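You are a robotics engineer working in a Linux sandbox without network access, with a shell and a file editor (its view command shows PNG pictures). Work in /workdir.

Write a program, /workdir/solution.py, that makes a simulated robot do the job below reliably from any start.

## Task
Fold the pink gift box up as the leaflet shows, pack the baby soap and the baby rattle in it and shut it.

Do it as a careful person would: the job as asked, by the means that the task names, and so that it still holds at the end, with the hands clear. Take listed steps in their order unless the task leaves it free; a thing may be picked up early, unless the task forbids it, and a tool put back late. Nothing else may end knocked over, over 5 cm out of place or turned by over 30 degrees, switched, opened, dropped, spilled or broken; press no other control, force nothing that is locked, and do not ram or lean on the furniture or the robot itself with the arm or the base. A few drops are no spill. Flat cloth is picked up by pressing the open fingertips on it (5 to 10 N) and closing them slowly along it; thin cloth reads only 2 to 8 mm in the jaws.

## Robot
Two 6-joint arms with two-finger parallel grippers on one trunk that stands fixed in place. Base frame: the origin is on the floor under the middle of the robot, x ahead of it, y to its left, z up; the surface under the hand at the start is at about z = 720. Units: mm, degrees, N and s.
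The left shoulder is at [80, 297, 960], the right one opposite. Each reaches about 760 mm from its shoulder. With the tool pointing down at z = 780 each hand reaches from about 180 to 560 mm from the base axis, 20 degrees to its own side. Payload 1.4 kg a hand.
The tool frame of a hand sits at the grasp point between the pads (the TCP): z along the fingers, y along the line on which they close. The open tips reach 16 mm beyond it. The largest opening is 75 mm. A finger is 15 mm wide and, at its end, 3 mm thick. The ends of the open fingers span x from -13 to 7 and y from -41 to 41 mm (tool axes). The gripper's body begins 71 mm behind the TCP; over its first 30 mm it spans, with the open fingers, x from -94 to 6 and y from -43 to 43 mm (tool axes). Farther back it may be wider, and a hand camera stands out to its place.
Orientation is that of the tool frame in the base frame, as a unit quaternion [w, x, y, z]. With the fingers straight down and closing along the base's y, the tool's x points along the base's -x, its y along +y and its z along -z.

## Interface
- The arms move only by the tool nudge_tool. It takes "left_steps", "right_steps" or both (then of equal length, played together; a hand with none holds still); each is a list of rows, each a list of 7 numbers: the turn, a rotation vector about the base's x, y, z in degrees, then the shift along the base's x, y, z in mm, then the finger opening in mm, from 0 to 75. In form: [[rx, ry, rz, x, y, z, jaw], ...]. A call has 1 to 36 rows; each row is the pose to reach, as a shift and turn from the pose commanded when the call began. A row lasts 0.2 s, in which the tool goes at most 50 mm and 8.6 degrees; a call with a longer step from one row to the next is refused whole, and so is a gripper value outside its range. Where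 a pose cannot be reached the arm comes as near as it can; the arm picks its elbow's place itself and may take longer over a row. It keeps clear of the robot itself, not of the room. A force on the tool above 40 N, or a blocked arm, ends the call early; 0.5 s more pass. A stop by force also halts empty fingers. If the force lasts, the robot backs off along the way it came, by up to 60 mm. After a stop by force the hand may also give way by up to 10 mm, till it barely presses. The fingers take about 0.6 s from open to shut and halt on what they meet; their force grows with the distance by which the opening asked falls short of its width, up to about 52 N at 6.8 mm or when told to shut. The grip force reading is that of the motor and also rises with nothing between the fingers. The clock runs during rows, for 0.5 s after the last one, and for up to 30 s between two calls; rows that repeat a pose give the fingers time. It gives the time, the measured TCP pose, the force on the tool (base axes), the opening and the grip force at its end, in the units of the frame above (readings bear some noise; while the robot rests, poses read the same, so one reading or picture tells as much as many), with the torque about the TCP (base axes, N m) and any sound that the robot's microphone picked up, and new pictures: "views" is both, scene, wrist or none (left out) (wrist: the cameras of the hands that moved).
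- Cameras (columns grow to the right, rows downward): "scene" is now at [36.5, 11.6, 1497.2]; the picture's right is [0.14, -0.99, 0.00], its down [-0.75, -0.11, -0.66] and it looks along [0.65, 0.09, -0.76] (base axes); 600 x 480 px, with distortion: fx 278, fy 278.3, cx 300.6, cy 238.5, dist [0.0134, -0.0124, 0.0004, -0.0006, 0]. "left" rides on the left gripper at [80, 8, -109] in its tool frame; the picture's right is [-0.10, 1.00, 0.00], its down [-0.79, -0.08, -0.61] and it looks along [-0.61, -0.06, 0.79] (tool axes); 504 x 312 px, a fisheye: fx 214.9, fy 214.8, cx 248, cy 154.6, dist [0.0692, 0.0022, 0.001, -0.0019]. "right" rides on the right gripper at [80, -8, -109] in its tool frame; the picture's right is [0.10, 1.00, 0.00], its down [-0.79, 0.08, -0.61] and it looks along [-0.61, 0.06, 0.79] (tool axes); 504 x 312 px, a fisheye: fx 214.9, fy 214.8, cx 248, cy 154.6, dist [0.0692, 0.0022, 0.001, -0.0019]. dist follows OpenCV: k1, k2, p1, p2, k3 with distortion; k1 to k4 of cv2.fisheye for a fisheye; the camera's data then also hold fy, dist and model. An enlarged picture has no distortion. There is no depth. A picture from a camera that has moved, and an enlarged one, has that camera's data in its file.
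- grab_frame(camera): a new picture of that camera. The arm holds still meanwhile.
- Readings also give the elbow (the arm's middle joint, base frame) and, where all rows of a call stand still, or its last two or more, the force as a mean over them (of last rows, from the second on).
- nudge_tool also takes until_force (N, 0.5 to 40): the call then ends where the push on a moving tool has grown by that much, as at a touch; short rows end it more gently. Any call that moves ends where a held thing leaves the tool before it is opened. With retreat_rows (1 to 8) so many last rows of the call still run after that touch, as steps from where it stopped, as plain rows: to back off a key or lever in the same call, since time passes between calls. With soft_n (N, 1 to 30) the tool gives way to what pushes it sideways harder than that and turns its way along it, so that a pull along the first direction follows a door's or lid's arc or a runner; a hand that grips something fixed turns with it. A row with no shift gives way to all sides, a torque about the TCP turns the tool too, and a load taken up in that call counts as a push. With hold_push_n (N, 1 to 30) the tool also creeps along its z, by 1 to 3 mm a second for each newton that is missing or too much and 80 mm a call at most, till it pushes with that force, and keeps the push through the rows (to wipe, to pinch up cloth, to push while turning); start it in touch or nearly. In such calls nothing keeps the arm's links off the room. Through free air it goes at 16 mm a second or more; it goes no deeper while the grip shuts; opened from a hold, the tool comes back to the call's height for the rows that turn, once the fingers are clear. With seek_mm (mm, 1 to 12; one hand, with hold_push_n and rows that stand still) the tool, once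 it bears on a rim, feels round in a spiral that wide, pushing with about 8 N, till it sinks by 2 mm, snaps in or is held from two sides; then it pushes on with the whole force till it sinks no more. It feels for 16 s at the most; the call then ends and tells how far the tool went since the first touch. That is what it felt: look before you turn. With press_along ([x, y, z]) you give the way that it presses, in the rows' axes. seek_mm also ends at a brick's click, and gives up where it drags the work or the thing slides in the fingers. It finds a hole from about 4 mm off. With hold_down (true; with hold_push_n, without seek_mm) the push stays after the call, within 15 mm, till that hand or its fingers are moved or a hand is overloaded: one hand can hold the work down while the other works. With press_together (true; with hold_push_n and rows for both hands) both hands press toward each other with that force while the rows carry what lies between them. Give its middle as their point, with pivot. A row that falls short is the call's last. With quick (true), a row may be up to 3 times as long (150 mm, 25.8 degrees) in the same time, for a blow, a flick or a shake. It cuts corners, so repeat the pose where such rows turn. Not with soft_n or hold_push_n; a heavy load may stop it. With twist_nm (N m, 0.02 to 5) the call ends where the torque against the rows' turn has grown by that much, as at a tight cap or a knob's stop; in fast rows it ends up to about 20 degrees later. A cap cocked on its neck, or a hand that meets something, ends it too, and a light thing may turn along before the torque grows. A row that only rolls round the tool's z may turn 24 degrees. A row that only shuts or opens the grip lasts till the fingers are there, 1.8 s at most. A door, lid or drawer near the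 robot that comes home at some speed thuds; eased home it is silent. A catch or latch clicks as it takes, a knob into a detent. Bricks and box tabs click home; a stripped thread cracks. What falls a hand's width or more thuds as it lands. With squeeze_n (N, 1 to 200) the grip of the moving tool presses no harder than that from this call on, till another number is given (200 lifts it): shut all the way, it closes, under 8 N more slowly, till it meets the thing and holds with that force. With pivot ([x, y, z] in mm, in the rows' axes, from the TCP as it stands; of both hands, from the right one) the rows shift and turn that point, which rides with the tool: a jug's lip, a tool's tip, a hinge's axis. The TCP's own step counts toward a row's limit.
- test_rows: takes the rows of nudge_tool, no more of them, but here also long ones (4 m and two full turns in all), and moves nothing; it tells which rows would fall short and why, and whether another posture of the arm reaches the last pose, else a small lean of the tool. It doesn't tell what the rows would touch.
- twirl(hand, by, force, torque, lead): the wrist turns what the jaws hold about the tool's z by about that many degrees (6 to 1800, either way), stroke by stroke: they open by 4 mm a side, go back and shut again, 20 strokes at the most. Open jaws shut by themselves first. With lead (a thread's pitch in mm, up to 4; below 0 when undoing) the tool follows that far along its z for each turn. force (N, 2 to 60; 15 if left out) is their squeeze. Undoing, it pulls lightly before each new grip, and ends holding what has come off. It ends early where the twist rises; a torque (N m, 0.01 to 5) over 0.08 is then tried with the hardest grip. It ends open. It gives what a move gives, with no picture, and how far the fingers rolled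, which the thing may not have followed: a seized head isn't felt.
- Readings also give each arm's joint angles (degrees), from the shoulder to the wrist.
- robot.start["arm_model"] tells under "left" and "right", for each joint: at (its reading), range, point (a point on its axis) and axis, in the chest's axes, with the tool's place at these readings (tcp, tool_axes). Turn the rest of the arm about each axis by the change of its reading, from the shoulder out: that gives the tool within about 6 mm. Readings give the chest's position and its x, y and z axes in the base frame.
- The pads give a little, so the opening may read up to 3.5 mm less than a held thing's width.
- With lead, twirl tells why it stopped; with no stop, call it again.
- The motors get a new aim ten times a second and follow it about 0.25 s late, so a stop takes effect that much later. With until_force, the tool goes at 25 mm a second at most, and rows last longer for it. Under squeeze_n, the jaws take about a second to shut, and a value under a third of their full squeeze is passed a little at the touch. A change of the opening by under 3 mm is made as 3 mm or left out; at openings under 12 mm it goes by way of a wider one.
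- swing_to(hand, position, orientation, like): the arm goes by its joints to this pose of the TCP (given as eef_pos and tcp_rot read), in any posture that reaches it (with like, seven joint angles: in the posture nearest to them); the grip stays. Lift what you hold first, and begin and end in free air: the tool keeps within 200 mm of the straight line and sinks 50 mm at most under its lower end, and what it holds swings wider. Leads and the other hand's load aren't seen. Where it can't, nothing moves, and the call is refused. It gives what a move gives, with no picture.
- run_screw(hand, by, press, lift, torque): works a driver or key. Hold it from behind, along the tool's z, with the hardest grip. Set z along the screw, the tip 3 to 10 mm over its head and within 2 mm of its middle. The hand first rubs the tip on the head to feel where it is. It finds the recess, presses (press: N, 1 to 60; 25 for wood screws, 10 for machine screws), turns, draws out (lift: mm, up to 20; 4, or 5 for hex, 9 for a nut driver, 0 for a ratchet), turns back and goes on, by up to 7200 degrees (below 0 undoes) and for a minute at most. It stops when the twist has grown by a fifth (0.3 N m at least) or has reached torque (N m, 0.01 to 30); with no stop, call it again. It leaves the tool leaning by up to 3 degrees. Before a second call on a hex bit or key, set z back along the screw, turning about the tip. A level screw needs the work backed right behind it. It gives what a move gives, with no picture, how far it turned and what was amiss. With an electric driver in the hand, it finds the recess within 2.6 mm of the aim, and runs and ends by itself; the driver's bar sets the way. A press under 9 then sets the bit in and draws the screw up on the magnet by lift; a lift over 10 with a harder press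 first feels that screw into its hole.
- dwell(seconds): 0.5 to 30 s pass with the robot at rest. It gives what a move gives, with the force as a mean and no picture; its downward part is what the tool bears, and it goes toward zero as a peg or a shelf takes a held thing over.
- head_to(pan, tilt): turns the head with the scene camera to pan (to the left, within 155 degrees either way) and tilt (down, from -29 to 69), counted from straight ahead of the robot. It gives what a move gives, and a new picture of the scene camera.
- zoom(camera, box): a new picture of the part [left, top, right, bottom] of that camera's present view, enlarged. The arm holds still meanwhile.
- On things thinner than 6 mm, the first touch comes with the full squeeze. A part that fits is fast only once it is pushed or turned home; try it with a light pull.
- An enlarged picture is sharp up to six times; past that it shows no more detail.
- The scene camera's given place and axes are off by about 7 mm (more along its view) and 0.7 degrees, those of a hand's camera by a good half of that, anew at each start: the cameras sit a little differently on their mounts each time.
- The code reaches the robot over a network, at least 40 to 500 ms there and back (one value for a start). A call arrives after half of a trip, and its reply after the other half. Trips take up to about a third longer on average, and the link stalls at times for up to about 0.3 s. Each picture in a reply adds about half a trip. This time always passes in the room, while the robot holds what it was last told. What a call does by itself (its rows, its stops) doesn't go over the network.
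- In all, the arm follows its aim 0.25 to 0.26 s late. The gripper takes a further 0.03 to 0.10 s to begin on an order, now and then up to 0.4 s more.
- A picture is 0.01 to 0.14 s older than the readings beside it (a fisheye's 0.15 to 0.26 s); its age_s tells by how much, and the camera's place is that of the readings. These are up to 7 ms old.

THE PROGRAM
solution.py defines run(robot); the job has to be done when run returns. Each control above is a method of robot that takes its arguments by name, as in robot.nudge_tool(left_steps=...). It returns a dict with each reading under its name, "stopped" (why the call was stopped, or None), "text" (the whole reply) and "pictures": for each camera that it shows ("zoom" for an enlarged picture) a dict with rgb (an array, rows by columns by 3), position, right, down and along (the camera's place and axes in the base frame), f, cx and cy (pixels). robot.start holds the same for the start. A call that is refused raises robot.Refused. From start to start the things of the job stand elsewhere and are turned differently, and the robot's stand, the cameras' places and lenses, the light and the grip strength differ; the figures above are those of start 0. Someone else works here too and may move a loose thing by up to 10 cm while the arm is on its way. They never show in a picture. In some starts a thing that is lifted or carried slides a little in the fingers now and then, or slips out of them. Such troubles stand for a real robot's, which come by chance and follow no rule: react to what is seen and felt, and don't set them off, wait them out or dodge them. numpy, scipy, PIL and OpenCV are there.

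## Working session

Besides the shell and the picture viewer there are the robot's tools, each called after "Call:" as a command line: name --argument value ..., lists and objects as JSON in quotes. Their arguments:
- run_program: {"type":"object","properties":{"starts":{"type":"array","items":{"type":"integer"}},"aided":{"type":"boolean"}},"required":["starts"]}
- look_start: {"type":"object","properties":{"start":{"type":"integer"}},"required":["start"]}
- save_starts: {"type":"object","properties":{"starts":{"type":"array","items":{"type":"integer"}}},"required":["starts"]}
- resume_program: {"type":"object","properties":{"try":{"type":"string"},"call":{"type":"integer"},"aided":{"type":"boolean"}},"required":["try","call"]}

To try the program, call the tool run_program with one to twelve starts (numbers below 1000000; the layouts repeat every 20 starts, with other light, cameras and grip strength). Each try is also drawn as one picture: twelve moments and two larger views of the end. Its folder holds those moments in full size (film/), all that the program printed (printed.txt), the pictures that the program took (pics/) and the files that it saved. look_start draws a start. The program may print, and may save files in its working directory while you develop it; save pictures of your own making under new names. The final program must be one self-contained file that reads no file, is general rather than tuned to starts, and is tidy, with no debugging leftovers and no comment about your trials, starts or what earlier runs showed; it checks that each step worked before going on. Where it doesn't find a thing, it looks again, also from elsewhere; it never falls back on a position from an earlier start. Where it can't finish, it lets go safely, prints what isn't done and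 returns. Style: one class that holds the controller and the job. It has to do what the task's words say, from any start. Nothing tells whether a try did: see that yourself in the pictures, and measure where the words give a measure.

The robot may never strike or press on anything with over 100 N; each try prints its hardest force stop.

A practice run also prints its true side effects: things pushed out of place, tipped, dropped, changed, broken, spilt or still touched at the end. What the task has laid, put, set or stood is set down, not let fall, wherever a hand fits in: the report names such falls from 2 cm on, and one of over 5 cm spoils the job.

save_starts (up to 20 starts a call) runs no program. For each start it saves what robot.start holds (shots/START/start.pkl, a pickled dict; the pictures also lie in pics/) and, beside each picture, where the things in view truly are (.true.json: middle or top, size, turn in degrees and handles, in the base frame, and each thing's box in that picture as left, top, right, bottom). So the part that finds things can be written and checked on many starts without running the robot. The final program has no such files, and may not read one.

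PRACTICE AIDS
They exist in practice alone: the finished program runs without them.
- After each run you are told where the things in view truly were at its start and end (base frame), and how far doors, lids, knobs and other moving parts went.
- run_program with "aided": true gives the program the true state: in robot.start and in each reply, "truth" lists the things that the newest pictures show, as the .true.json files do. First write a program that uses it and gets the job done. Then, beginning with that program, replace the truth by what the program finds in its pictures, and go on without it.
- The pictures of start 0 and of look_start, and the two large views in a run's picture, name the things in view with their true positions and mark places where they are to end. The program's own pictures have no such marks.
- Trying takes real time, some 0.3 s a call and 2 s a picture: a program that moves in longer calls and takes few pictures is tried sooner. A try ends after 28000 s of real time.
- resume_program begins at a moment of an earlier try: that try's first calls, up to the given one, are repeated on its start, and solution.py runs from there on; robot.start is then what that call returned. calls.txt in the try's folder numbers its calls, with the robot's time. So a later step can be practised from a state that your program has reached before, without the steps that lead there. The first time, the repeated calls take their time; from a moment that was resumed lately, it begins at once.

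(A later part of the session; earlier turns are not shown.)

```bash
cd /workdir && ls && wc -l src/*.py && cat src/00_head.py src/10_motion.py
```

```text
__pycache__
b.sh
b2.sh
dev
pics
runs
shots
solution.py
src
start0
  420 src/00_head.py
  195 src/10_motion.py
  241 src/20_sight.py
  306 src/30_fold.py
  150 src/40_pack.py
   69 src/45_shut.py
  177 src/50_job.py
 1558 total
"""Fold the pink gift box, pack the baby soap and the baby rattle in it, and shut it.

Units are mm, degrees and N. The box frame lies on the table under the middle of the box's base:
y points to the lid, x to the side called right, z up. A panel's angle is 0 flat and 90 folded up.
The arms are soft, so each pose comes with the force the hand is to exert there, and the joints are
told to lead by just what that force takes.
"""
from contextlib import suppress
from functools import cache
from itertools import product
from types import SimpleNamespace

import cv2
import numpy as np
from scipy.optimize import least_squares
from scipy.spatial import ConvexHull
from scipy.spatial.transform import Rotation

TABLE = 720.0
UP = np.array([0.0, 0.0, 1.0])
ZERO = np.zeros(3)
TIP = np.array([0.0, 0.0, 16.0])
DOWN = np.diag([-1.0, 1.0, -1.0])
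OPEN = 75.0
TIP_GAP = 1.2
SPAN = OPEN + TIP_GAP
FINGERTIPS = np.array([[5.5, -39.5, 15.6], [5.5, 39.5, 15.6]])

# The arms, from the shoulder to the wrist.
JOINTS = [0, 1, 3, 4, 5, 6]
STIFFNESS = np.array([76, 76, 76, 9.2, 9.2, 9.2])       # N m / rad
GEAR_GIVE = np.array([0.04, 0.04, 0.04, 0.53, 0.53, 0.53])  # degrees / N m, hidden from the readings
BACKLASH = np.array([0.15, 0.09, 0.01, 0.08, 0.05, 0.05])  # degrees, hidden likewise
FRICTION = np.array([0.27, 1.22, 0.85, 0.65, 0.67, 0.58])  # degrees by which a moving joint trails
MOST_LEAD = np.array([9, 9, 9, 23.5, 23.5, 23.5])       # beyond this an arm counts as blocked
SAG = np.array([0, 1.8, 1.8, 3.1, 3.8, 0]) / 1000       # degrees / mm of the hand's lever arm
LEAN = np.array([0, -0.8, 0])                           # degrees by which a shoulder usually leans
TRUNK = 185.0                                           # nothing of a hand fits nearer than this

# Poses from which each hand looks at the flat blank: x, y to its own side, height, yaw, roll, pitch.
SURVEY = [(330, 110, 190, -20, 0, 0), (400, 150, 100, 0, 40, 0), (360, 130, 110, 10, 58, 10),
          (390, 80, 110, -55, 20, 10), (340, 110, 120, -95, -25, 0), (370, 100, 100, -80, 25, 0),
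          (440, 120, 90, -125, 0, 10), (330, 40, 90, -45, -15, 15), (340, 30, 100, 50, 15, 20),
          (420, 60, 130, 15, -10, 25), (350, 190, 90, -30, 0, 0)]

# Where both hands can do all the folds: the x, y and turn of the box frame.
WORKPLACE = np.array([375.0, 40.0, 180.0])

# Panels that one hand folds while it pins down their neighbour with one finger:
# a point on the crease, the way out from it, the panel's length, and which finger pins.
FOLDS = {'inner': ((0, -123.2), (0, -1), 54.5, -1), 'flap': ((0, 242.6), (0, 1), 43.6, 1),
         'right side': ((86.5, -45), (1, 0), 53.3, 1), 'left side': ((-86.5, -45), (-1, 0), 53.3, -1),
         'right wing': ((82, 195), (1, 0), 45.3, -1), 'left wing': ((-82, 195), (-1, 0), 45.3, 1)}

# The angles at which the three strips of the front wall may be once a hand has been at them.
ROLLED = {'front': (0, 92), 'top': (0, 96), 'inner': (0, 112)}

# The blank.
CARD = 3.0
PINK = 33.0

# The things to pack. Each has a round mark on its top, and its frame lies under the mark's middle.
# grips: how far along y, how turned and how wide; seats: x, y and turn in the box frame.
THINGS_TOP = 18.5
SOAP = dict(name='baby soap', mark=12.5, tint=lambda r, g, b: np.minimum(r, g) - b, squeeze=7,
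            outline=[(25, -55.5), (25, 20.5)], grips=[(-17.5, 0, 50), (-17.5, 180, 50)],
            seats=[(-35, 17.5, 0), (-35, -17.5, 180)])
RATTLE = dict(name='baby rattle', mark=17, tint=lambda r, g, b: np.minimum(r - g, 0), squeeze=14,
              outline=[(7, -80), (7, -25), (18, -18), (26, 0), (18, 18)],
              grips=[(-48, 0, 14), (-48, 180, 14)] + [(0, yaw, 52) for yaw in (0, 180, 35, -35, 145, -145)],
              seats=[(40, -21, 200), (40, 29, -20)])


def sind(angle):
    return np.sin(np.radians(angle))


def cosd(angle):
    return np.cos(np.radians(angle))


def norm(vector):
    return float(np.linalg.norm(vector))


def unit(vector):
    return np.asarray(vector, float) / norm(vector)


def capped(vector, most):
    return vector / max(1, norm(vector) / most)


def wrap(angle, period=360):
    return (angle + period / 2) % period - period / 2


def turn(x=0.0, y=0.0, z=0.0):
    """The rotation matrix of a rotation vector."""
    return cv2.Rodrigues(np.radians([float(x), float(y), float(z)]))[0]


def turn_of(matrix):
    return np.degrees(Rotation.from_matrix(matrix).as_rotvec())


def squared_up(columns):
    left, _, right = np.linalg.svd(np.array(columns, float).T)
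    return left @ right


def tool_axes(closing, pointing=-UP):
    closing, pointing = unit(closing), unit(pointing)
    return np.column_stack([np.cross(closing, pointing), closing, pointing])


def way(p, R, jaw, force=ZERO, at=TIP):
    """A pose of the tool, its opening, and the force it exerts at the tool point `at`."""
    return SimpleNamespace(p=np.array(p, float), R=R, jaw=jaw,
                           force=np.array(force, float), at=np.array(at, float))


def vary(old, shift=ZERO, **changes):
    return way(**{**vars(old), 'p': old.p + shift, **changes})


def pitched(pose, angle):
    """The pose tipped about the line through the fingertips."""
    R = pose.R @ turn(y=angle)
    return vary(pose, (pose.R - R) @ TIP, R=R)


def pressing(spot, force, R=tool_axes([0, -1, 0]), jaw=4):
    """The fingertips bearing down on a spot of the flat card."""
    return way(np.r_[spot, CARD] - R @ TIP, R, jaw, -UP * force)


def straddle(name, inset, roll, width, lift=0.0, squeeze=0.0, pin=0.0, press=0.0):
    """One fingertip `inset` inside a crease, the other `width` farther out and raised by `roll`.

    `pin` and `press` are the forces with which the inner and the outer one bear down.
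    """
    crease, outward, _, finger = FOLDS[name]
    outward = np.array([*outward, 0])
    across = outward * cosd(roll) + UP * sind(roll)
    inner = np.r_[crease, CARD + 3 * max(0, sind(roll)) + lift] - outward * inset
    R = tool_axes(-finger * across, across * across[2] - UP)
    at = TIP + [0, finger * width / 2 * (pin - press) / max(pin + press, 1e-6), 0]
    return way(inner + across * width / 2 - R @ TIP, R, width - TIP_GAP - squeeze, -UP * (pin + press), at)


def width_to_edge(name, inset, roll, angle):
    """The width at which the outer finger of a straddle meets the edge of a panel at this angle."""
    return inset * cosd(roll) + FOLDS[name][2] * cosd(angle - roll) + CARD / 2 * (sind(angle - roll) - sind(roll))


def profile(tip, lean, width, force=(0, 0), squeeze=0.0, at=1, end=1):
    """A hand at the box's front (end 1) or back (-1) that leans outward, its lower fingertip at `tip`.

    `tip` and `force` are given as (inward, up). The force acts at the lower tip (at 1) or the upper (-1).
    """
    across = np.array([0, end * cosd(lean), sind(lean)])
    R = tool_axes(-end * across, [0, end * sind(lean), -cosd(lean)])
    return way([0, end * tip[0], tip[1]] + across * width / 2 - R @ TIP, R, width - TIP_GAP - squeeze,
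               [0, end * force[0], force[1]], TIP + [0, end * at * width / 2, 0])


def astride_front(height, width, squeeze=0.0):
    return profile((-63.3 - width / 2, height), 0, width, squeeze=squeeze)


def heading(angle):
    return np.array([cosd(angle), sind(angle)])


def along_panels(*panels):
    """Follow panels, each as (angle, length), out from the front or back crease of the base.

    Gives the point reached, the direction of the last panel and its inward normal, as (inward, up).
    """
    point, total = np.array([-66.7, CARD / 2]), 0
    for angle, length in panels:
        total += angle
        point = point + length * heading(180 - total)
    return point, heading(180 - total), heading(90 - total)


def hull(pose):
    """Points that enclose the fingers, body, camera and wrist of a hand."""
    side = pose.jaw / 2
    half = [(6, side + 3, 16), (-6, side + 3, 16), (6, side + 7, -12), (-33, side + 5, -17),
            (6, side + 21, -45), (-55, side + 12, -40), (-95, 20, -52), (6, 45, -71), (-95, 45, -71),
            (100, 22, -104), (100, 22, -132), (-74, 30, -160)]
    return pose.p + np.array(half + [(x, -y, z) for x, y, z in half]) @ pose.R.T


def clearance(pose, points):
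    """How near the points come to the hand or to its camera."""
    outer = hull(pose)
    on_camera = (outer - pose.p) @ pose.R[:, 0] > 50
    faces = ConvexHull(outer[~on_camera]).equations
    return min((points @ faces[:, :3].T + faces[:, 3]).max(1).min(initial=np.inf),
               np.linalg.norm(points - pose.p - pose.R @ [85, 0, -118], axis=1).min(initial=np.inf) - 24)


def forward(hand, q):
    """The tool's pose, and a point on and the direction of each joint's axis."""
    R, shift, points, axes = np.eye(3), ZERO, [], []
    for point, axis, angle in zip(hand.points, hand.axes, q - hand.home):
        points.append(R @ point + shift)
        axes.append(R @ axis)
        R = R @ turn(*axis * angle)
        shift = points[-1] - R @ point
    return R @ hand.tcp + shift, R @ hand.tool, np.array(points), np.array(axes)


def true_pose(hand, q, error=None):
    """Where the tool truly is at the readings q, by the joints' offsets and the shoulder's shift and lean."""
    offset, shift, lean = np.split(hand.error if error is None else error, [6, 9])
    p, R, points, axes = forward(hand, q)
    lever = (np.cross(p - R @ [44, 0, 90] - points, -UP) * axes).sum(1)
    p, R = forward(hand, q + offset + SAG * lever)[:2]
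    lean = turn(*LEAN + lean)
    return lean @ (p - points[0]) + points[0] + shift, lean @ R


def inverse(hand, pose, q):
    """The readings, near q, at which the tool truly is at the pose; None if out of reach."""
    for _ in range(40):
        p, R = true_pose(hand, q)
        error = np.r_[pose.p - p, 200 * np.radians(turn_of(pose.R @ R.T))]
        if norm(error) < 0.1:
            break
        p, R, points, axes = forward(hand, q)
        J = np.r_[np.cross(axes, p - points).T, 200 * axes.T]
        step = np.degrees(np.linalg.solve(J.T @ J + 50 * np.eye(6), J.T @ error))
        q = np.clip(q + step / max(1, abs(step).max() / 25), *hand.limits)
    return q if norm(error) < 1 else None


def mirrored(half):
    return half + [(-x, y) for x, y in half[::-1]]


def blank_panels():
    """Each panel's parent, a point on and the axis of its crease, its outline and its cut edges."""
    def panel(parent, pivot, axis, outline, cut):
        return SimpleNamespace(parent=parent, pivot=np.array([*pivot, CARD / 2]),
                               axis=np.array([*axis, 0.0]), outline=np.array(outline, float), cut=cut)

    def flipped(outline, sx, sy=1):
        return np.array(outline) * [sx, sy]

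    side = [(86.5, -63.6), (139.8, -63.6), (139.8, 63.6), (86.5, 63.6)]
    ear = [(90, 63.4), (90, 122.4), (128, 122.4), (138, 103), (138, 63.4)]
    inner = [(83.3, -126.6), (80.6, -177.7), (65, -177.7), (63.5, -180.7), (31.5, -180.7), (30, -177.7)]
    wing = [(82.3, 125.7), (91.9, 127.4), (101.2, 133.3), (109.8, 143.3), (118.4, 156.5), (127.3, 174.5),
            (127.3, 217.4), (82.3, 235.2)]
    panels = {
        'base': panel(None, (0, 0), (0, 0), mirrored([(86.5, -66.7), (86.5, 66.7)]), []),
        'front': panel('base', (0, -66.7), (-1, 0),
                       mirrored([(86.6, -66.7), (88.2, -72), (88.2, -119.9)]), [1, 3]),
        'top': panel('front', (0, -119.9), (-1, 0), mirrored([(83.6, -119.9), (83.3, -126.6)]), []),
        'inner': panel('top', (0, -126.6), (-1, 0), mirrored(inner), [0, 1, 3, 5, 7, 9, 10]),
        'back': panel('base', (0, 66.7), (1, 0), mirrored([(86.4, 66.7), (86.4, 119.8)]), [0, 2]),
        'lid': panel('back', (0, 119.8), (1, 0), mirrored([(82.3, 119.8), (82.3, 242.6)]), []),
        'flap': panel('lid', (0, 242.6), (1, 0), mirrored([(78, 242.6), (66.7, 286.2)]), [0, 1, 2]),
    }
    for hand, sx in (('right', 1), ('left', -1)):
        panels[f'{hand} side'] = panel('base', (86.5 * sx, 0), (0, -sx), flipped(side, sx), [1])
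        panels[f'{hand} wing'] = panel('lid', (82 * sx, 0), (0, -sx), flipped(wing, sx), range(7))
        for end, sy in (('front', -1), ('back', 1)):
            panels[f'{hand} {end} ear'] = panel(f'{hand} side', (0, 63.4 * sy), (sy, 0),
                                                flipped(ear, sx, sy), range(4))
    return panels


def rim(outline):
    """Points along an outline: the number of the edge, place, direction and outward direction."""
    starts, ends, found = outline, np.roll(outline, -1, 0), []
    sense = np.sign(np.sum(starts[:, 0] * ends[:, 1] - starts[:, 1] * ends[:, 0]))
    for edge, (start, end) in enumerate(zip(starts, ends)):
        along, count = unit(end - start), max(1, int(norm(end - start) / 4))
        found += [[edge, *(start + (end - start) * (k + 0.5) / count), *along, *(sense * along[::-1] * [1, -1])]
                  for k in range(count)]
    return np.array(found)


def blank_edges():
    """Points along the panels' edges: panel number, place, direction, outward direction, cut or crease."""
    return np.array([[number, *(row[1:3] - 0.4 * row[5:]), *row[3:], row[0] in panel.cut]
                     for number, panel in enumerate(PANELS.values()) for row in rim(panel.outline)])


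def blank_masks():
    """Each panel drawn into a picture of the flat blank, one pixel a millimetre."""
    masks = np.zeros((len(PANELS), 600, 600), np.uint8)
    for mask, panel in zip(masks, PANELS.values()):
        cv2.fillPoly(mask, [np.round(panel.outline + 300).astype(np.int32)], 1)
    return masks.astype(bool)


def lineage(name):
    return [name] + lineage(PANELS[name].parent) if name else []


PANELS = blank_panels()
EDGES = blank_edges()
MASKS = blank_masks()
MOVES = np.array([[crease in lineage(name) for crease in PANELS] for name in PANELS])


def panel_frames(place, angles):
    """For each panel R and t that take a point of the flat blank to R @ point + t in the base frame."""
    frames = {None: (turn(z=place[2]), np.array([*place[:2], TABLE]))}
    for name, panel in PANELS.items():
        R, t = frames[panel.parent]
        fold = turn(*panel.axis * angles[name])
        frames[name] = R @ fold, R @ (panel.pivot - fold @ panel.pivot) + t
    return tuple(np.array([frames[name][k] for name in PANELS]) for k in (0, 1))


def corners(frames):
    return [panel.outline @ R[:, :2].T + R[:, 2] * CARD / 2 + t
            for panel, R, t in zip(PANELS.values(), *frames)]


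def raised_card(frames):
    """Points all over those parts of the card that stand up from the table."""
    points = np.vstack([(np.argwhere(mask.T[::3, ::3]) * 3 - 300) @ R[:, :2].T + R[:, 2] * CARD / 2 + t
                        for mask, R, t in zip(MASKS, *frames)])
    return points[points[:, 2] > TABLE + 8]


def laid_at(points, place, height):
    """Points of a frame that lies on the table at this x, y and turn, in the base frame."""
    return points @ turn(z=place[2])[:, :2].T + [*place[:2], TABLE + height]


def first_hit(frames, eye, points):
    """Where the rays from the eye meet the card first: 1 at the points, infinite if they miss."""
    origins = np.einsum('ni,nij->nj', eye - frames[1], frames[0])[:, None]
    rays = (points - eye) @ frames[0]
    far = (CARD * (origins[..., 2] > CARD / 2) - origins[..., 2]) / (rays[..., 2] + 1e-9)
    cell = np.clip(origins + far[..., None] * rays + 300.5, 0, 599).astype(int)
    hit = MASKS[np.arange(len(PANELS))[:, None], cell[..., 1], cell[..., 0]] & (far > 0)
    return np.where(hit, far, np.inf).min(0)


def project(camera, points):
    x, y, z = np.moveaxis((points - camera.p) @ camera.R, -1, 0)
    lens = camera.lens
    if lens.get('model') == 'fisheye':
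        radius = np.hypot(x, y) + 1e-9
        angle = np.arctan2(radius, z)
        scale = angle * np.polyval([*lens['dist'][::-1], 1], angle ** 2) / radius
    else:
        k1, k2 = lens.get('dist', [0, 0])[:2]
        z = np.maximum(z, 1)
        scale = np.polyval([k2, k1, 1], np.minimum((x ** 2 + y ** 2) / z ** 2, 3)) / z
    return np.stack([lens['cx'] + lens['f'] * scale * x,
                     lens['cy'] + lens.get('fy', lens['f']) * scale * y], -1)


def sample(image, pixels, outside=0):
    """The image's values at an array of rows of pixel places."""
    return cv2.remap(image, pixels.astype(np.float32), None, cv2.INTER_LINEAR, borderValue=outside)


def table_grid(x_range, y_range, step, height=0.0):
    x, y = np.meshgrid(np.arange(*x_range, step), np.arange(*y_range, step), indexing='ij')
    return np.stack([x, y, np.full(x.shape, TABLE + height)], -1)


def visible_edges(camera, frames, wanted=slice(None)):
    """Cut edges and outlines in view: their points, panel numbers, pixels and outward normals there."""
    edges = EDGES[wanted]
    number = edges[:, 0].astype(int)
    R, t = frames[0][number], frames[1][number]
    upper = np.einsum('ni,ni->n', camera.p - t, R[:, :, 2]) > CARD / 2
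    points = np.einsum('nij,nj->ni', R, np.c_[edges[:, 1:3], CARD * upper]) + t
    along, out = (np.einsum('nij,nj->ni', R[:, :, :2], edges[:, k:k + 2]) for k in (3, 5))
    across = np.cross(along, points - camera.p)
    across *= (np.sign((across * out).sum(1)) / np.linalg.norm(across, axis=1))[:, None]
    pixels = project(camera, points)
    normals = (project(camera, points + along) - pixels)[:, ::-1] * [1, -1]
    normals /= np.linalg.norm(normals, axis=1)[:, None] + 1e-9
    normals *= np.sign(((project(camera, points + across) - pixels) * normals).sum(1))[:, None]
    seen = first_hit(frames, camera.p, points) > 1 - 4 / np.linalg.norm(points - camera.p, axis=1)
    seen &= (edges[:, 7] > 0) | np.isinf(first_hit(frames, camera.p, points + 2 * across))
    seen &= sample(camera.clear, pixels[None])[0] > 0.99
    return points[seen], number[seen], pixels[seen], normals[seen]


def edge_support(camera, frames, wanted):
    """How many of the wanted edge points have pink inside and less of it outside, less those that don't."""
    _, _, pixels, normals = visible_edges(camera, frames, wanted)
    if not len(pixels):
        return 0.0
    pink = sample(camera.pink, pixels[:, None] + normals[:, None] * np.arange(-3, 3.1)[:, None])
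    fall = (pink[:, :-3] - pink[:, 3:]).max(1)
    return float(np.sum(np.clip(fall / 20, 0, 1) * (pink.max(1) > 20) - 0.4))


def match_edges(camera, frames, reach):
    """Look across each edge, up to `reach` pixels, for the place where the pink ends."""
    points, number, pixels, normals = visible_edges(camera, frames)
    if not len(points):
        return points, number, pixels, normals, np.zeros(0, bool)
    steps = np.arange(-reach - 1.5, reach + 1.6, 0.5)
    probes = pixels[:, None] + normals[:, None] * steps[:, None]
    pink = sample(camera.pink, probes)
    fall = (pink[:, :-4] - pink[:, 4:]) * (sample(camera.clear, probes)[:, 2:-2] > 0.99)
    steps = steps[2:-2]
    best = np.clip((fall * (1 - 0.5 * (steps / (reach + 1)) ** 2)).argmax(1), 1, len(steps) - 2)
    before, peak, after = (fall[np.arange(len(best)), best + k] for k in (-1, 0, 1))
    shift = steps[best] + np.clip((before - after) / np.minimum(before - 2 * peak + after, -1e-6), -2, 2) / 4
    return points, number, pixels + normals * shift[:, None], normals, (peak > 10) & (before * after > 0)


class GiftBoxJob:
    """The controller of both arms, what it knows of the table, and the steps of the job."""

    def __init__(self, robot):
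        self.robot = robot
        self.reply = robot.start
        self.left, self.right = self.hands = self.new_hand('left', 1), self.new_hand('right', -1)
        self.head_turn, self.head_shift = np.eye(3), ZERO
        self.place = None
        self.angles = dict.fromkeys(PANELS, 0.0)
        self.unsure = {}
        self.things = [SimpleNamespace(**{**thing, 'outline': rim(np.array(mirrored(thing['outline']), float))},
                                       hand=hand, place=None) for thing, hand in zip((SOAP, RATTLE), self.hands)]
        self.heard = ''

    # Moving the arms

    def new_hand(self, name, side):
        model, chest = self.robot.start['arm_model'][name], np.array([0, 0, 960.0])
        home, limits, points, axes = (np.array(model[key], float)[JOINTS]
                                      for key in ('at', 'range', 'point', 'axis'))
        hand = SimpleNamespace(
            name=name, side=side, home=home, limits=limits.T + [[1], [-1]], points=points + chest,
            axes=axes / np.linalg.norm(axes, axis=1)[:, None], tcp=model['tcp'] + chest,
            tool=squared_up(model['tool_axes']), error=np.zeros(12), lag=np.zeros(6),
            q=home, sent=home, aim=(home, OPEN), adrift=True, loaded=False, views=[], tips=[])
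        p, R = forward(hand, home)[:2]
        picture = self.robot.start['pictures'][name]
        hand.mount = hand.given_mount = (
            R.T @ (picture['position'] - p),
            R.T @ squared_up([picture[key] for key in ('right', 'down', 'along')]))
        hand.way = way(*true_pose(hand, home), OPEN)
        return hand

    def readings(self, hand):
        return np.array(self.reply[hand.name + '_joint angles'])[JOINTS]

    def opening(self, hand):
        return self.reply[hand.name + '_opening']

    def felt_joints(self, hand):
        """The readings, less what the gears give under load."""
        q = self.readings(hand)
        lead = hand.sent - q
        torque = np.radians(lead - np.clip(lead, -FRICTION, FRICTION)) * STIFFNESS
        return q - GEAR_GIVE * torque - BACKLASH * np.clip(lead / FRICTION, -1, 1)

    def felt_pose(self, hand):
        return true_pose(hand, self.felt_joints(hand))

    @staticmethod
    def joints_for(hand, pose, q):
        """The readings for a pose; at the end of a joint's range the hand tips about its fingertips."""
        for pitch in sorted(range(-21, 22, 3), key=abs):
            found = inverse(hand, pitched(pose, pitch), q)
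            if found is not None:
                return found
        raise RuntimeError(f'the {hand.name} hand cannot reach {np.round(pose.p)}')

    def line(self, hand, poses, speed=6, turning=4):
        """Straight stretches through the poses, at so many mm and degrees a row."""
        q, start, path = hand.q, hand.way, []
        for end in poses:
            change = turn_of(end.R @ start.R.T)
            count = int(np.ceil(max(1, norm(end.p - start.p) / speed, norm(change) / turning,
                                    norm(end.force - start.force) / 4, abs(end.jaw - start.jaw) / 20)))
            for k in np.arange(1, count + 1) / count:
                blend = {key: value + (vars(end)[key] - value) * k for key, value in vars(start).items()}
                pose = way(**{**blend, 'R': turn(*change * k) @ start.R})
                q = self.joints_for(hand, pose, q)
                path.append((q, pose))
            start = end
        return path

    @staticmethod
    def command(hand, q, pose):
        """What to tell the joints so that they get to q against their friction and exert the force."""
        p, R, points, axes = forward(hand, q)
        lead = np.degrees(np.cross(axes, p + R @ pose.at - points) @ pose.force / 1000 / STIFFNESS)
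        hand.lag = np.clip(hand.lag + 12 * (q - hand.q), -FRICTION, FRICTION)
        hand.q, hand.way = q, pose
        hand.aim = q + hand.lag * (1 + BACKLASH / FRICTION) + lead / max(1, abs(lead / MOST_LEAD).max()), pose.jaw
        return hand.aim

    def short_rows(self, aims):
        """The aims, with more put between them wherever a row would be too long."""
        hands = [hand for hand in self.hands if hand.name in aims[0]]
        last, rows = {hand.name: hand.sent for hand in hands}, []
        for aim in aims:
            count = 1
            for hand in hands:
                start, end = forward(hand, last[hand.name]), forward(hand, aim[hand.name][0])
                count = max(count, norm(end[0] - start[0]) / 45, norm(turn_of(end[1] @ start[1].T)) / 7.8)
            count = int(np.ceil(count))
            rows += [{name: (last[name] + (q - last[name]) * k / count, jaw)
                      for name, (q, jaw) in aim.items()} for k in range(1, count + 1)]
            last = {name: q for name, (q, _) in aim.items()}
        return rows

    def send(self, rows, options):
        steps = {}
        for hand in self.hands:
            if hand.name in rows[0]:
                p0, R0 = forward(hand, hand.sent)[:2]
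                steps[hand.name + '_steps'] = listed = []
                for hand.sent, jaw in (row[hand.name] for row in rows):
                    p, R = forward(hand, hand.sent)[:2]
                    listed.append(np.r_[turn_of(R @ R0.T), p - p0, np.clip(jaw, 0, OPEN)].tolist())
        self.reply = self.robot.nudge_tool(**steps, **options)
        self.heard += str(self.reply.get('heard') or '')

    def play(self, *paths, **options):
        """Run paths, each given as (hand, path), side by side; go on after a harmless stop."""
        aims = {hand.name: [self.command(hand, *step) for step in path] for hand, path in paths}
        todo = [{name: steps[min(k, len(steps) - 1)] for name, steps in aims.items()}
                for k in range(max(map(len, aims.values())))]
        stops = 0
        while todo:
            rows = self.short_rows(todo)
            self.send(rows[:36], options)
            todo, stopped = rows[36:], self.reply['stopped']
            if not stopped and 'out of reach' not in self.reply['text']:
                continue
            for hand in self.hands:
                hand.sent, hand.adrift = self.readings(hand), True
            stops += 1
            harmless = any(cause in (stopped or '') for cause in ('held thing', 'blocked'))
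            if stops > 3 or not harmless or any(hand.loaded for hand in self.hands):
                raise RuntimeError(stopped or 'a hand fell short of its way')
            row = int(stopped.split('row ')[1].split()[0])
            if stops > 1 and row == len(rows) and 'blocked' in stopped:
                return
            todo = [{**{hand.name: hand.aim for hand in self.hands}, **aim} for aim in rows[row - 1:]]
        for hand, _ in paths:
            if not hand.way.force.any() and norm(self.shortfall(hand)) > 30:
                hand.sent, hand.adrift = self.readings(hand), True

    def go(self, hand, poses, speed=6, turning=4, **options):
        self.play((hand, self.line(hand, poses, speed, turning)), **options)

    def set_jaw(self, hand, jaw, rows=2, **options):
        """Open or shut the fingers of a hand that stands still."""
        self.go(hand, [vary(hand.way, jaw=jaw)] * rows, **options)

    def placed(self, pose, place=None):
        """A pose of the box frame, or of another frame on the table, in the base frame."""
        x, y, yaw = self.place if place is None else place
        R = turn(z=yaw)
        return vary(pose, p=R @ pose.p + [x, y, TABLE], R=R @ pose.R, force=R @ pose.force)

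    def work(self, hand, poses, speed=6, turning=4, **options):
        """Go through poses of the box frame."""
        self.go(hand, [self.placed(pose) for pose in poses], speed, turning, **options)

    def fingertip(self, hand, finger):
        """Where the tip of the finger on the tool's plus or minus y side is in the box frame."""
        p, R = self.felt_pose(hand)
        tip = p + R @ (TIP + [0, finger * (self.opening(hand) + TIP_GAP) / 2, 0])
        return (tip - [*self.place[:2], TABLE]) @ turn(z=self.place[2])

    def shortfall(self, hand):
        """How far the fingertips have stayed behind where they are to be."""
        p, R = self.felt_pose(hand)
        return hand.way.p - p + (hand.way.R - R) @ TIP

    @staticmethod
    def can_reach(hand, poses, obstacles):
        return all(hull(pose)[:, 0].min() > TRUNK and inverse(hand, pose, hand.home) is not None
                   and clearance(pose, obstacles) > 3 for pose in poses)

    def wait(self, seconds):
        self.reply = self.robot.dwell(seconds=seconds)
        self.heard += str(self.reply.get('heard') or '')

    def swing(self, hand, pose):
        """Go by the joints through free air; after a stop, first pin down the commanded pose anew."""
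        if hand.adrift:
            p, R = forward(hand, hand.sent)[:2]
            self.reply = self.robot.swing_to(
                hand=hand.name, position=p.tolist(), like=np.insert(hand.sent, 2, 0).tolist(),
                orientation=np.roll(Rotation.from_matrix(R).as_quat(), 1).tolist())
            hand.adrift = False
        q = self.joints_for(hand, pose, hand.home)
        count = int(np.ceil(max(1, abs(q - hand.q).max() / 5)))
        floor, path = min(hull(end)[:, 2].min() for end in (hand.way, pose)), []
        for step in np.linspace(hand.q, q, count + 1)[1:]:
            between = way(*true_pose(hand, step), pose.jaw)
            sunk = floor - hull(between)[:, 2].min()
            raised = inverse(hand, vary(between, UP * sunk), step) if sunk > 1 else None
            path.append((step if raised is None else raised, pose))
        self.play((hand, path))

    def park(self, hand):
        self.swing(hand, way([290, 420 * hand.side, 940], DOWN, OPEN))
```

```bash
cd /workdir && cat src/20_sight.py
```

```text
    # Seeing the box

    def camera(self, hand=None, window=None):
        """A new picture of a hand's camera or else the scene camera, with its calibrated place."""
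        name = hand.name if hand else 'scene'
        if window is None:
            picture = self.robot.grab_frame(camera=name)['pictures'][name]
        else:
            picture = self.robot.zoom(camera=name, box=[int(v) for v in window])['pictures']['zoom']
        if hand:
            p, R = self.felt_pose(hand)
            p, R = p + R @ hand.mount[0], R @ hand.mount[1]
        else:
            p = picture['position'] + self.head_shift
            R = self.head_turn @ squared_up([picture[key] for key in ('right', 'down', 'along')])
        return self.developed(picture, p, R, hand)

    @staticmethod
    def developed(picture, p, R, hand):
        """A camera with its picture's pinkness and the part that no black gripper hides."""
        rgb = cv2.GaussianBlur(picture['rgb'].astype(np.float32), (0, 0), 0.8)
        pink, bright = rgb @ np.float32([1, -2, 1]), rgb.max(2)
        black = (bright < 0.37 * np.percentile(bright, 85)) & (pink < 12)
        black = cv2.morphologyEx(black.astype(np.uint8), cv2.MORPH_OPEN, np.ones((6, 6), np.uint8))
        clear = 1 - cv2.dilate(black, np.ones((7, 7), np.uint8), borderValue=1).astype(np.float32)
        return SimpleNamespace(p=p, R=R, lens=picture, rgb=rgb, pink=pink, clear=clear, hand=hand)

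    def close_up(self, points, margin=8):
        """An enlarged scene picture that holds the points."""
        pixels = project(self.overview, np.reshape(points, (-1, 3)))
        middle, half = (pixels.max(0) + pixels.min(0)) / 2, np.ptp(pixels, axis=0) / 2 + margin
        size = np.array(self.overview.pink.shape[::-1])
        half = size * np.clip(max(half / size), 1 / 12, 1 / 2)
        middle = np.clip(middle, half, size - half)
        return self.camera(window=np.r_[middle - half, middle + half])

    def find_box(self, camera):
        """Search the table for the box's outline; gives its x, y and turn, and how well it fits."""
        step, reach = 4.0, 320
        grid = table_grid((150 - reach, 700 + reach), (-400 - reach, 400 + reach), step, CARD)
        pixels = project(camera, grid)
        pink = sample(np.clip(camera.pink / PINK - 1, -1, 1) * camera.clear, pixels)
        pink *= (grid - camera.p) @ camera.R[:, 2] > 0
        guess = self.place if self.place is not None else [400, 0]
        best = -np.inf, None
        for yaw in range(0, 360, 3):
            shape = np.zeros((int(2 * reach / step),) * 2, np.uint8)
            for points in corners(panel_frames([*guess[:2], yaw], self.angles)):
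                rays = points - camera.p
                shadow = camera.p + rays * (TABLE + CARD - camera.p[2]) / rays[:, 2:]
                cells = (shadow[:, :2] - guess[:2] + reach) / step
                cv2.fillPoly(shape, [np.round(cells[:, ::-1]).astype(np.int32)], 1)
            template = 2 * shape.astype(np.float32) - cv2.dilate(shape, np.ones((13, 13), np.uint8))
            score = cv2.matchTemplate(pink, template, cv2.TM_CCORR) / abs(template).sum()
            cell = np.unravel_index(score.argmax(), score.shape)
            if score[cell] > best[0]:
                best = score[cell], np.r_[grid[cell][:2] + reach, yaw]
        return best[1], best[0]

    def fit(self, cameras, reaches, slack, loose=(), camera_slack=None):
        """Fit the box's place, its angles and the cameras' places to the cut edges in the pictures.

        `slack` is how far the box may be from where it is thought to be, `loose` the same for
        panels' angles, `camera_slack` for the cameras (mm, degrees). Gives the share of the
        edges in view that were found, and the information on all unknowns.
        """
        loose = dict(loose)
        spread = [slack, slack, slack / 2] + [loose.get(name, 0.01) for name in PANELS]
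        for camera in cameras:
            spread += list(np.repeat(camera_slack or ((1.5, 0.4) if camera.hand else (0.01, 0.001)), 3))
        prior, moved, first = 1 / np.square(spread), np.zeros(len(spread)), 3 + len(PANELS)
        for reach in reaches:
            frames = panel_frames(self.place, self.angles)
            blocks, misses, looked = [], [], 0
            for k, camera in enumerate(cameras):
                points, number, pixels, normals, found = match_edges(camera, frames, reach)
                points, number, pixels, normals = (v[found] for v in (points, number, pixels, normals))
                miss, *shifted = (((project(camera, points + shift) - pixels) * normals).sum(1)
                                  for shift in np.r_[[ZERO], np.eye(3) * 0.01])
                slope = (np.array(shifted) - miss).T / 0.01
                block = np.zeros((len(miss), len(spread)))
                block[:, :2] = slope[:, :2]
                block[:, 2] = np.radians(np.cross(points - frames[1][0], slope)[:, 2])
                for j, (panel, R, t) in enumerate(zip(PANELS.values(), *frames)):
                    moment = np.cross(points - R @ panel.pivot - t, slope) @ R @ panel.axis
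                    block[:, 3 + j] = np.radians(moment) * MOVES[number, j]
                block[:, first + 6 * k:][:, :6] = -np.c_[slope, np.radians(np.cross(points - camera.p, slope))]
                blocks.append(block)
                misses.append(miss)
                looked += len(found)
            J, miss, scale, step = np.vstack(blocks), np.concatenate(misses), max(0.6, reach / 4), 0 * moved
            for _ in range(5):
                weight = 0.25 / (scale ** 2 + (miss + J @ step) ** 2)
                information = J.T @ (J * weight[:, None]) + np.diag(prior)
                step = -np.linalg.solve(information, J.T @ (weight * miss) + prior * moved)
            moved += step
            self.place = self.place + step[:3]
            self.angles = {name: angle + change for (name, angle), change in zip(self.angles.items(), step[3:])}
            for camera, change in zip(cameras, step[first:].reshape(-1, 6)):
                camera.p, camera.R = camera.p + change[:3], turn(*change[3:]) @ camera.R
        return np.sum(abs(miss + J @ step) < 1) / max(looked, 20), information

    def scan(self, cameras, unsure):
        """Try each unsure panel at all angles in its range, and keep the one that the pictures bear out."""
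        for name, (low, high) in unsure.items():
            later = [k for k, other in enumerate(PANELS) if other in unsure and name in lineage(other)[1:]]
            own = MOVES[:, list(PANELS).index(name)] & ~MOVES[:, later].any(1)
            wanted = own[EDGES[:, 0].astype(int)]

            def support(angle):
                frames = panel_frames(self.place, {**self.angles, name: angle})
                return sum(edge_support(camera, frames, wanted) for camera in cameras)

            self.angles[name] = max(np.arange(low, high + 1, 2.0), key=support)

    def track(self, cameras, slack):
        """Bring the box's place and its unsure angles up to date; tells whether the pictures agree."""
        loose = {name: 3 for name, angle in self.angles.items() if abs(angle) > 1 or name in self.unsure}
        known = {name: angle for name, angle in self.angles.items() if name not in self.unsure}
        before = self.place, dict(self.angles)
        self.fit(cameras, (3 * slack, 2 * slack, 6, 4), slack, {**loose, **dict.fromkeys(self.unsure, 40)})
        self.angles.update(known)
        self.scan(cameras, self.unsure)
        found = self.fit(cameras, (5, 3, 2, 2), slack, loose)[0] > 0.4
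        if found:
            self.angles.update(known)
            self.unsure = {}
        else:
            self.place, self.angles = before
        return found

    def box_close_up(self, margin=8):
        return self.close_up(np.vstack(corners(panel_frames(self.place, self.angles))), margin)

    def look(self, hand=None, slack=4):
        """Measure the box anew, with the panels for which `self.unsure` gives a range of angles."""
        self.wait(0.5)
        if self.track([self.box_close_up()] + ([self.camera(hand)] if hand else []), slack):
            return
        self.place, _ = self.find_box(self.camera())
        if not self.track([self.box_close_up(20)], 6):
            raise RuntimeError('the box is not to be seen as it should be')

    # Calibrating the cameras and the arms on the flat blank

    def calibrate_scene(self):
        for hand in self.hands:
            self.park(hand)
        self.reply = self.robot.head_to(pan=0, tilt=62)
        self.wait(0.5)
        self.overview = self.camera()
        self.place, score = self.find_box(self.overview)
        if score < 0.4:
            raise RuntimeError('the flat box is not to be seen')
        camera = self.box_close_up()
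        p, R = camera.p, camera.R
        self.fit([camera], (10, 6, 4, 2, 2), 20, camera_slack=(6, 0.6))
        self.head_turn, self.head_shift = camera.R @ R.T, camera.p - p

    def survey(self, hand):
        """Note where the hand's camera truly is at these readings, by what it sees of the blank."""
        camera, place = self.camera(hand), self.place
        if not hand.views:
            seen, _ = self.find_box(camera)
            about = turn(z=place[2] - seen[2])
            camera.p, camera.R = about @ (camera.p - [*seen[:2], 0]) + [*place[:2], 0], about @ camera.R
        share, information = self.fit([camera], (20, 14, 10, 6, 4, 3, 2, 2), 0.01, camera_slack=(20, 4))
        if share > 0.5:
            spread = np.linalg.inv(information)[-6:, -6:] + np.diag([0.5] * 3 + [0.02] * 3)
            hand.views.append(SimpleNamespace(q=self.felt_joints(hand), p=camera.p, R=camera.R,
                                              weight=np.linalg.cholesky(np.linalg.inv(spread)).T))
            if len(hand.views) < 3:
                self.calibrate_hands()

    def sight_fingertips(self, hand):
        """Note where the hand's camera sees the ends of its own open fingers."""
        picture = self.robot.zoom(camera=hand.name, box=[168, 100, 328, 200])['pictures']['zoom']
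        bright = cv2.GaussianBlur(picture['rgb'].max(2).astype(np.float32), (0, 0), 0.8)
        dark = bright < (np.percentile(bright, 5) + np.median(bright[:len(bright) // 4])) / 2
        dark = cv2.morphologyEx(dark.astype(np.uint8), cv2.MORPH_OPEN, np.ones((3, 3), np.uint8))
        _, labels, sizes, _ = cv2.connectedComponentsWithStats(dark)
        ends = []
        for label in np.argsort(-sizes[1:, cv2.CC_STAT_AREA])[:2] + 1:
            rows, columns = np.nonzero(labels == label)
            ends.append([columns[rows <= rows.min() + 4].mean(), rows.min()])
        if len(ends) == 2:
            hand.tips.append((np.array(sorted(ends)) - [picture['cx'], picture['cy']]) / picture['f'])

    def calibrate_hands(self):
        """Solve for the arms' errors, the cameras' mounts and the scene camera's error on the table."""
        middle = np.array([*self.place[:2], 0])
        spread = [0.6] * 3 + [2.5] * 3 + [15] * 3 + [0.3, 0.5, 0.3] + [4] * 3 + [0.4] * 3

        def mount(hand, change):
            return hand.given_mount[0] + change[:3], hand.given_mount[1] @ turn(*change[3:])

        @cache
        def hand_misfit(number, own, scene):
            hand, own = self.hands[number], np.array(own)
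            about, shift = turn(z=scene[2]), np.r_[scene[:2], 0]
            seat, tilt = mount(hand, own[12:])
            q = np.mean([view.q for view in hand.views] or [hand.home], 0)
            misses = [own / spread, (true_pose(hand, q, own[:12])[0] - forward(hand, q)[0]) / 5]
            if hand.tips:
                rays = (FINGERTIPS - seat) @ tilt
                misses.append((rays[:, :2] / rays[:, 2:] - np.median(hand.tips, 0)).ravel() / 0.002)
            for view in hand.views:
                p, R = true_pose(hand, view.q, own[:12])
                misses.append(view.weight @ np.r_[p + R @ seat - about @ (view.p - middle) - middle - shift,
                                                  turn_of(R @ tilt @ (about @ view.R).T)])
            return np.concatenate(misses)

        def misfit(unknowns):
            return np.concatenate([unknowns[36:] / [12, 12, 0.7]] + [
                hand_misfit(k, tuple(unknowns[18 * k:][:18]), tuple(unknowns[36:])) for k in (0, 1)])

        unknowns = least_squares(misfit, np.zeros(39), loss='soft_l1', f_scale=2, ftol=1e-3,
                                 x_scale=spread * 2 + [12, 12, 0.7]).x
        about, shift = turn(z=unknowns[38]), np.r_[unknowns[36:38], 0]
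        for hand, own in zip(self.hands, unknowns[:36].reshape(2, 18)):
            hand.error, hand.mount = own[:12], mount(hand, own[12:])
            hand.way = way(*true_pose(hand, hand.q), hand.way.jaw)
            for view in hand.views:
                view.p, view.R = about @ (view.p - middle) + middle + shift, about @ view.R
        eye = self.overview.lens['position']
        self.head_shift = about @ (eye + self.head_shift - middle) + middle + shift - eye
        self.head_turn = about @ self.head_turn
        self.place = self.place + unknowns[36:]

    def calibrate(self, views):
        for hand in self.hands:
            for x, y, z, yaw, roll, pitch in SURVEY[:views]:
                R = turn(z=yaw * hand.side) @ DOWN @ turn(y=-pitch) @ turn(x=roll * hand.side)
                self.swing(hand, way([x, y * hand.side, TABLE + z], R, OPEN))
                self.wait(0.5)
                if len(hand.tips) < 3:
                    self.sight_fingertips(hand)
                self.survey(hand)
            self.park(hand)
        self.calibrate_hands()
```

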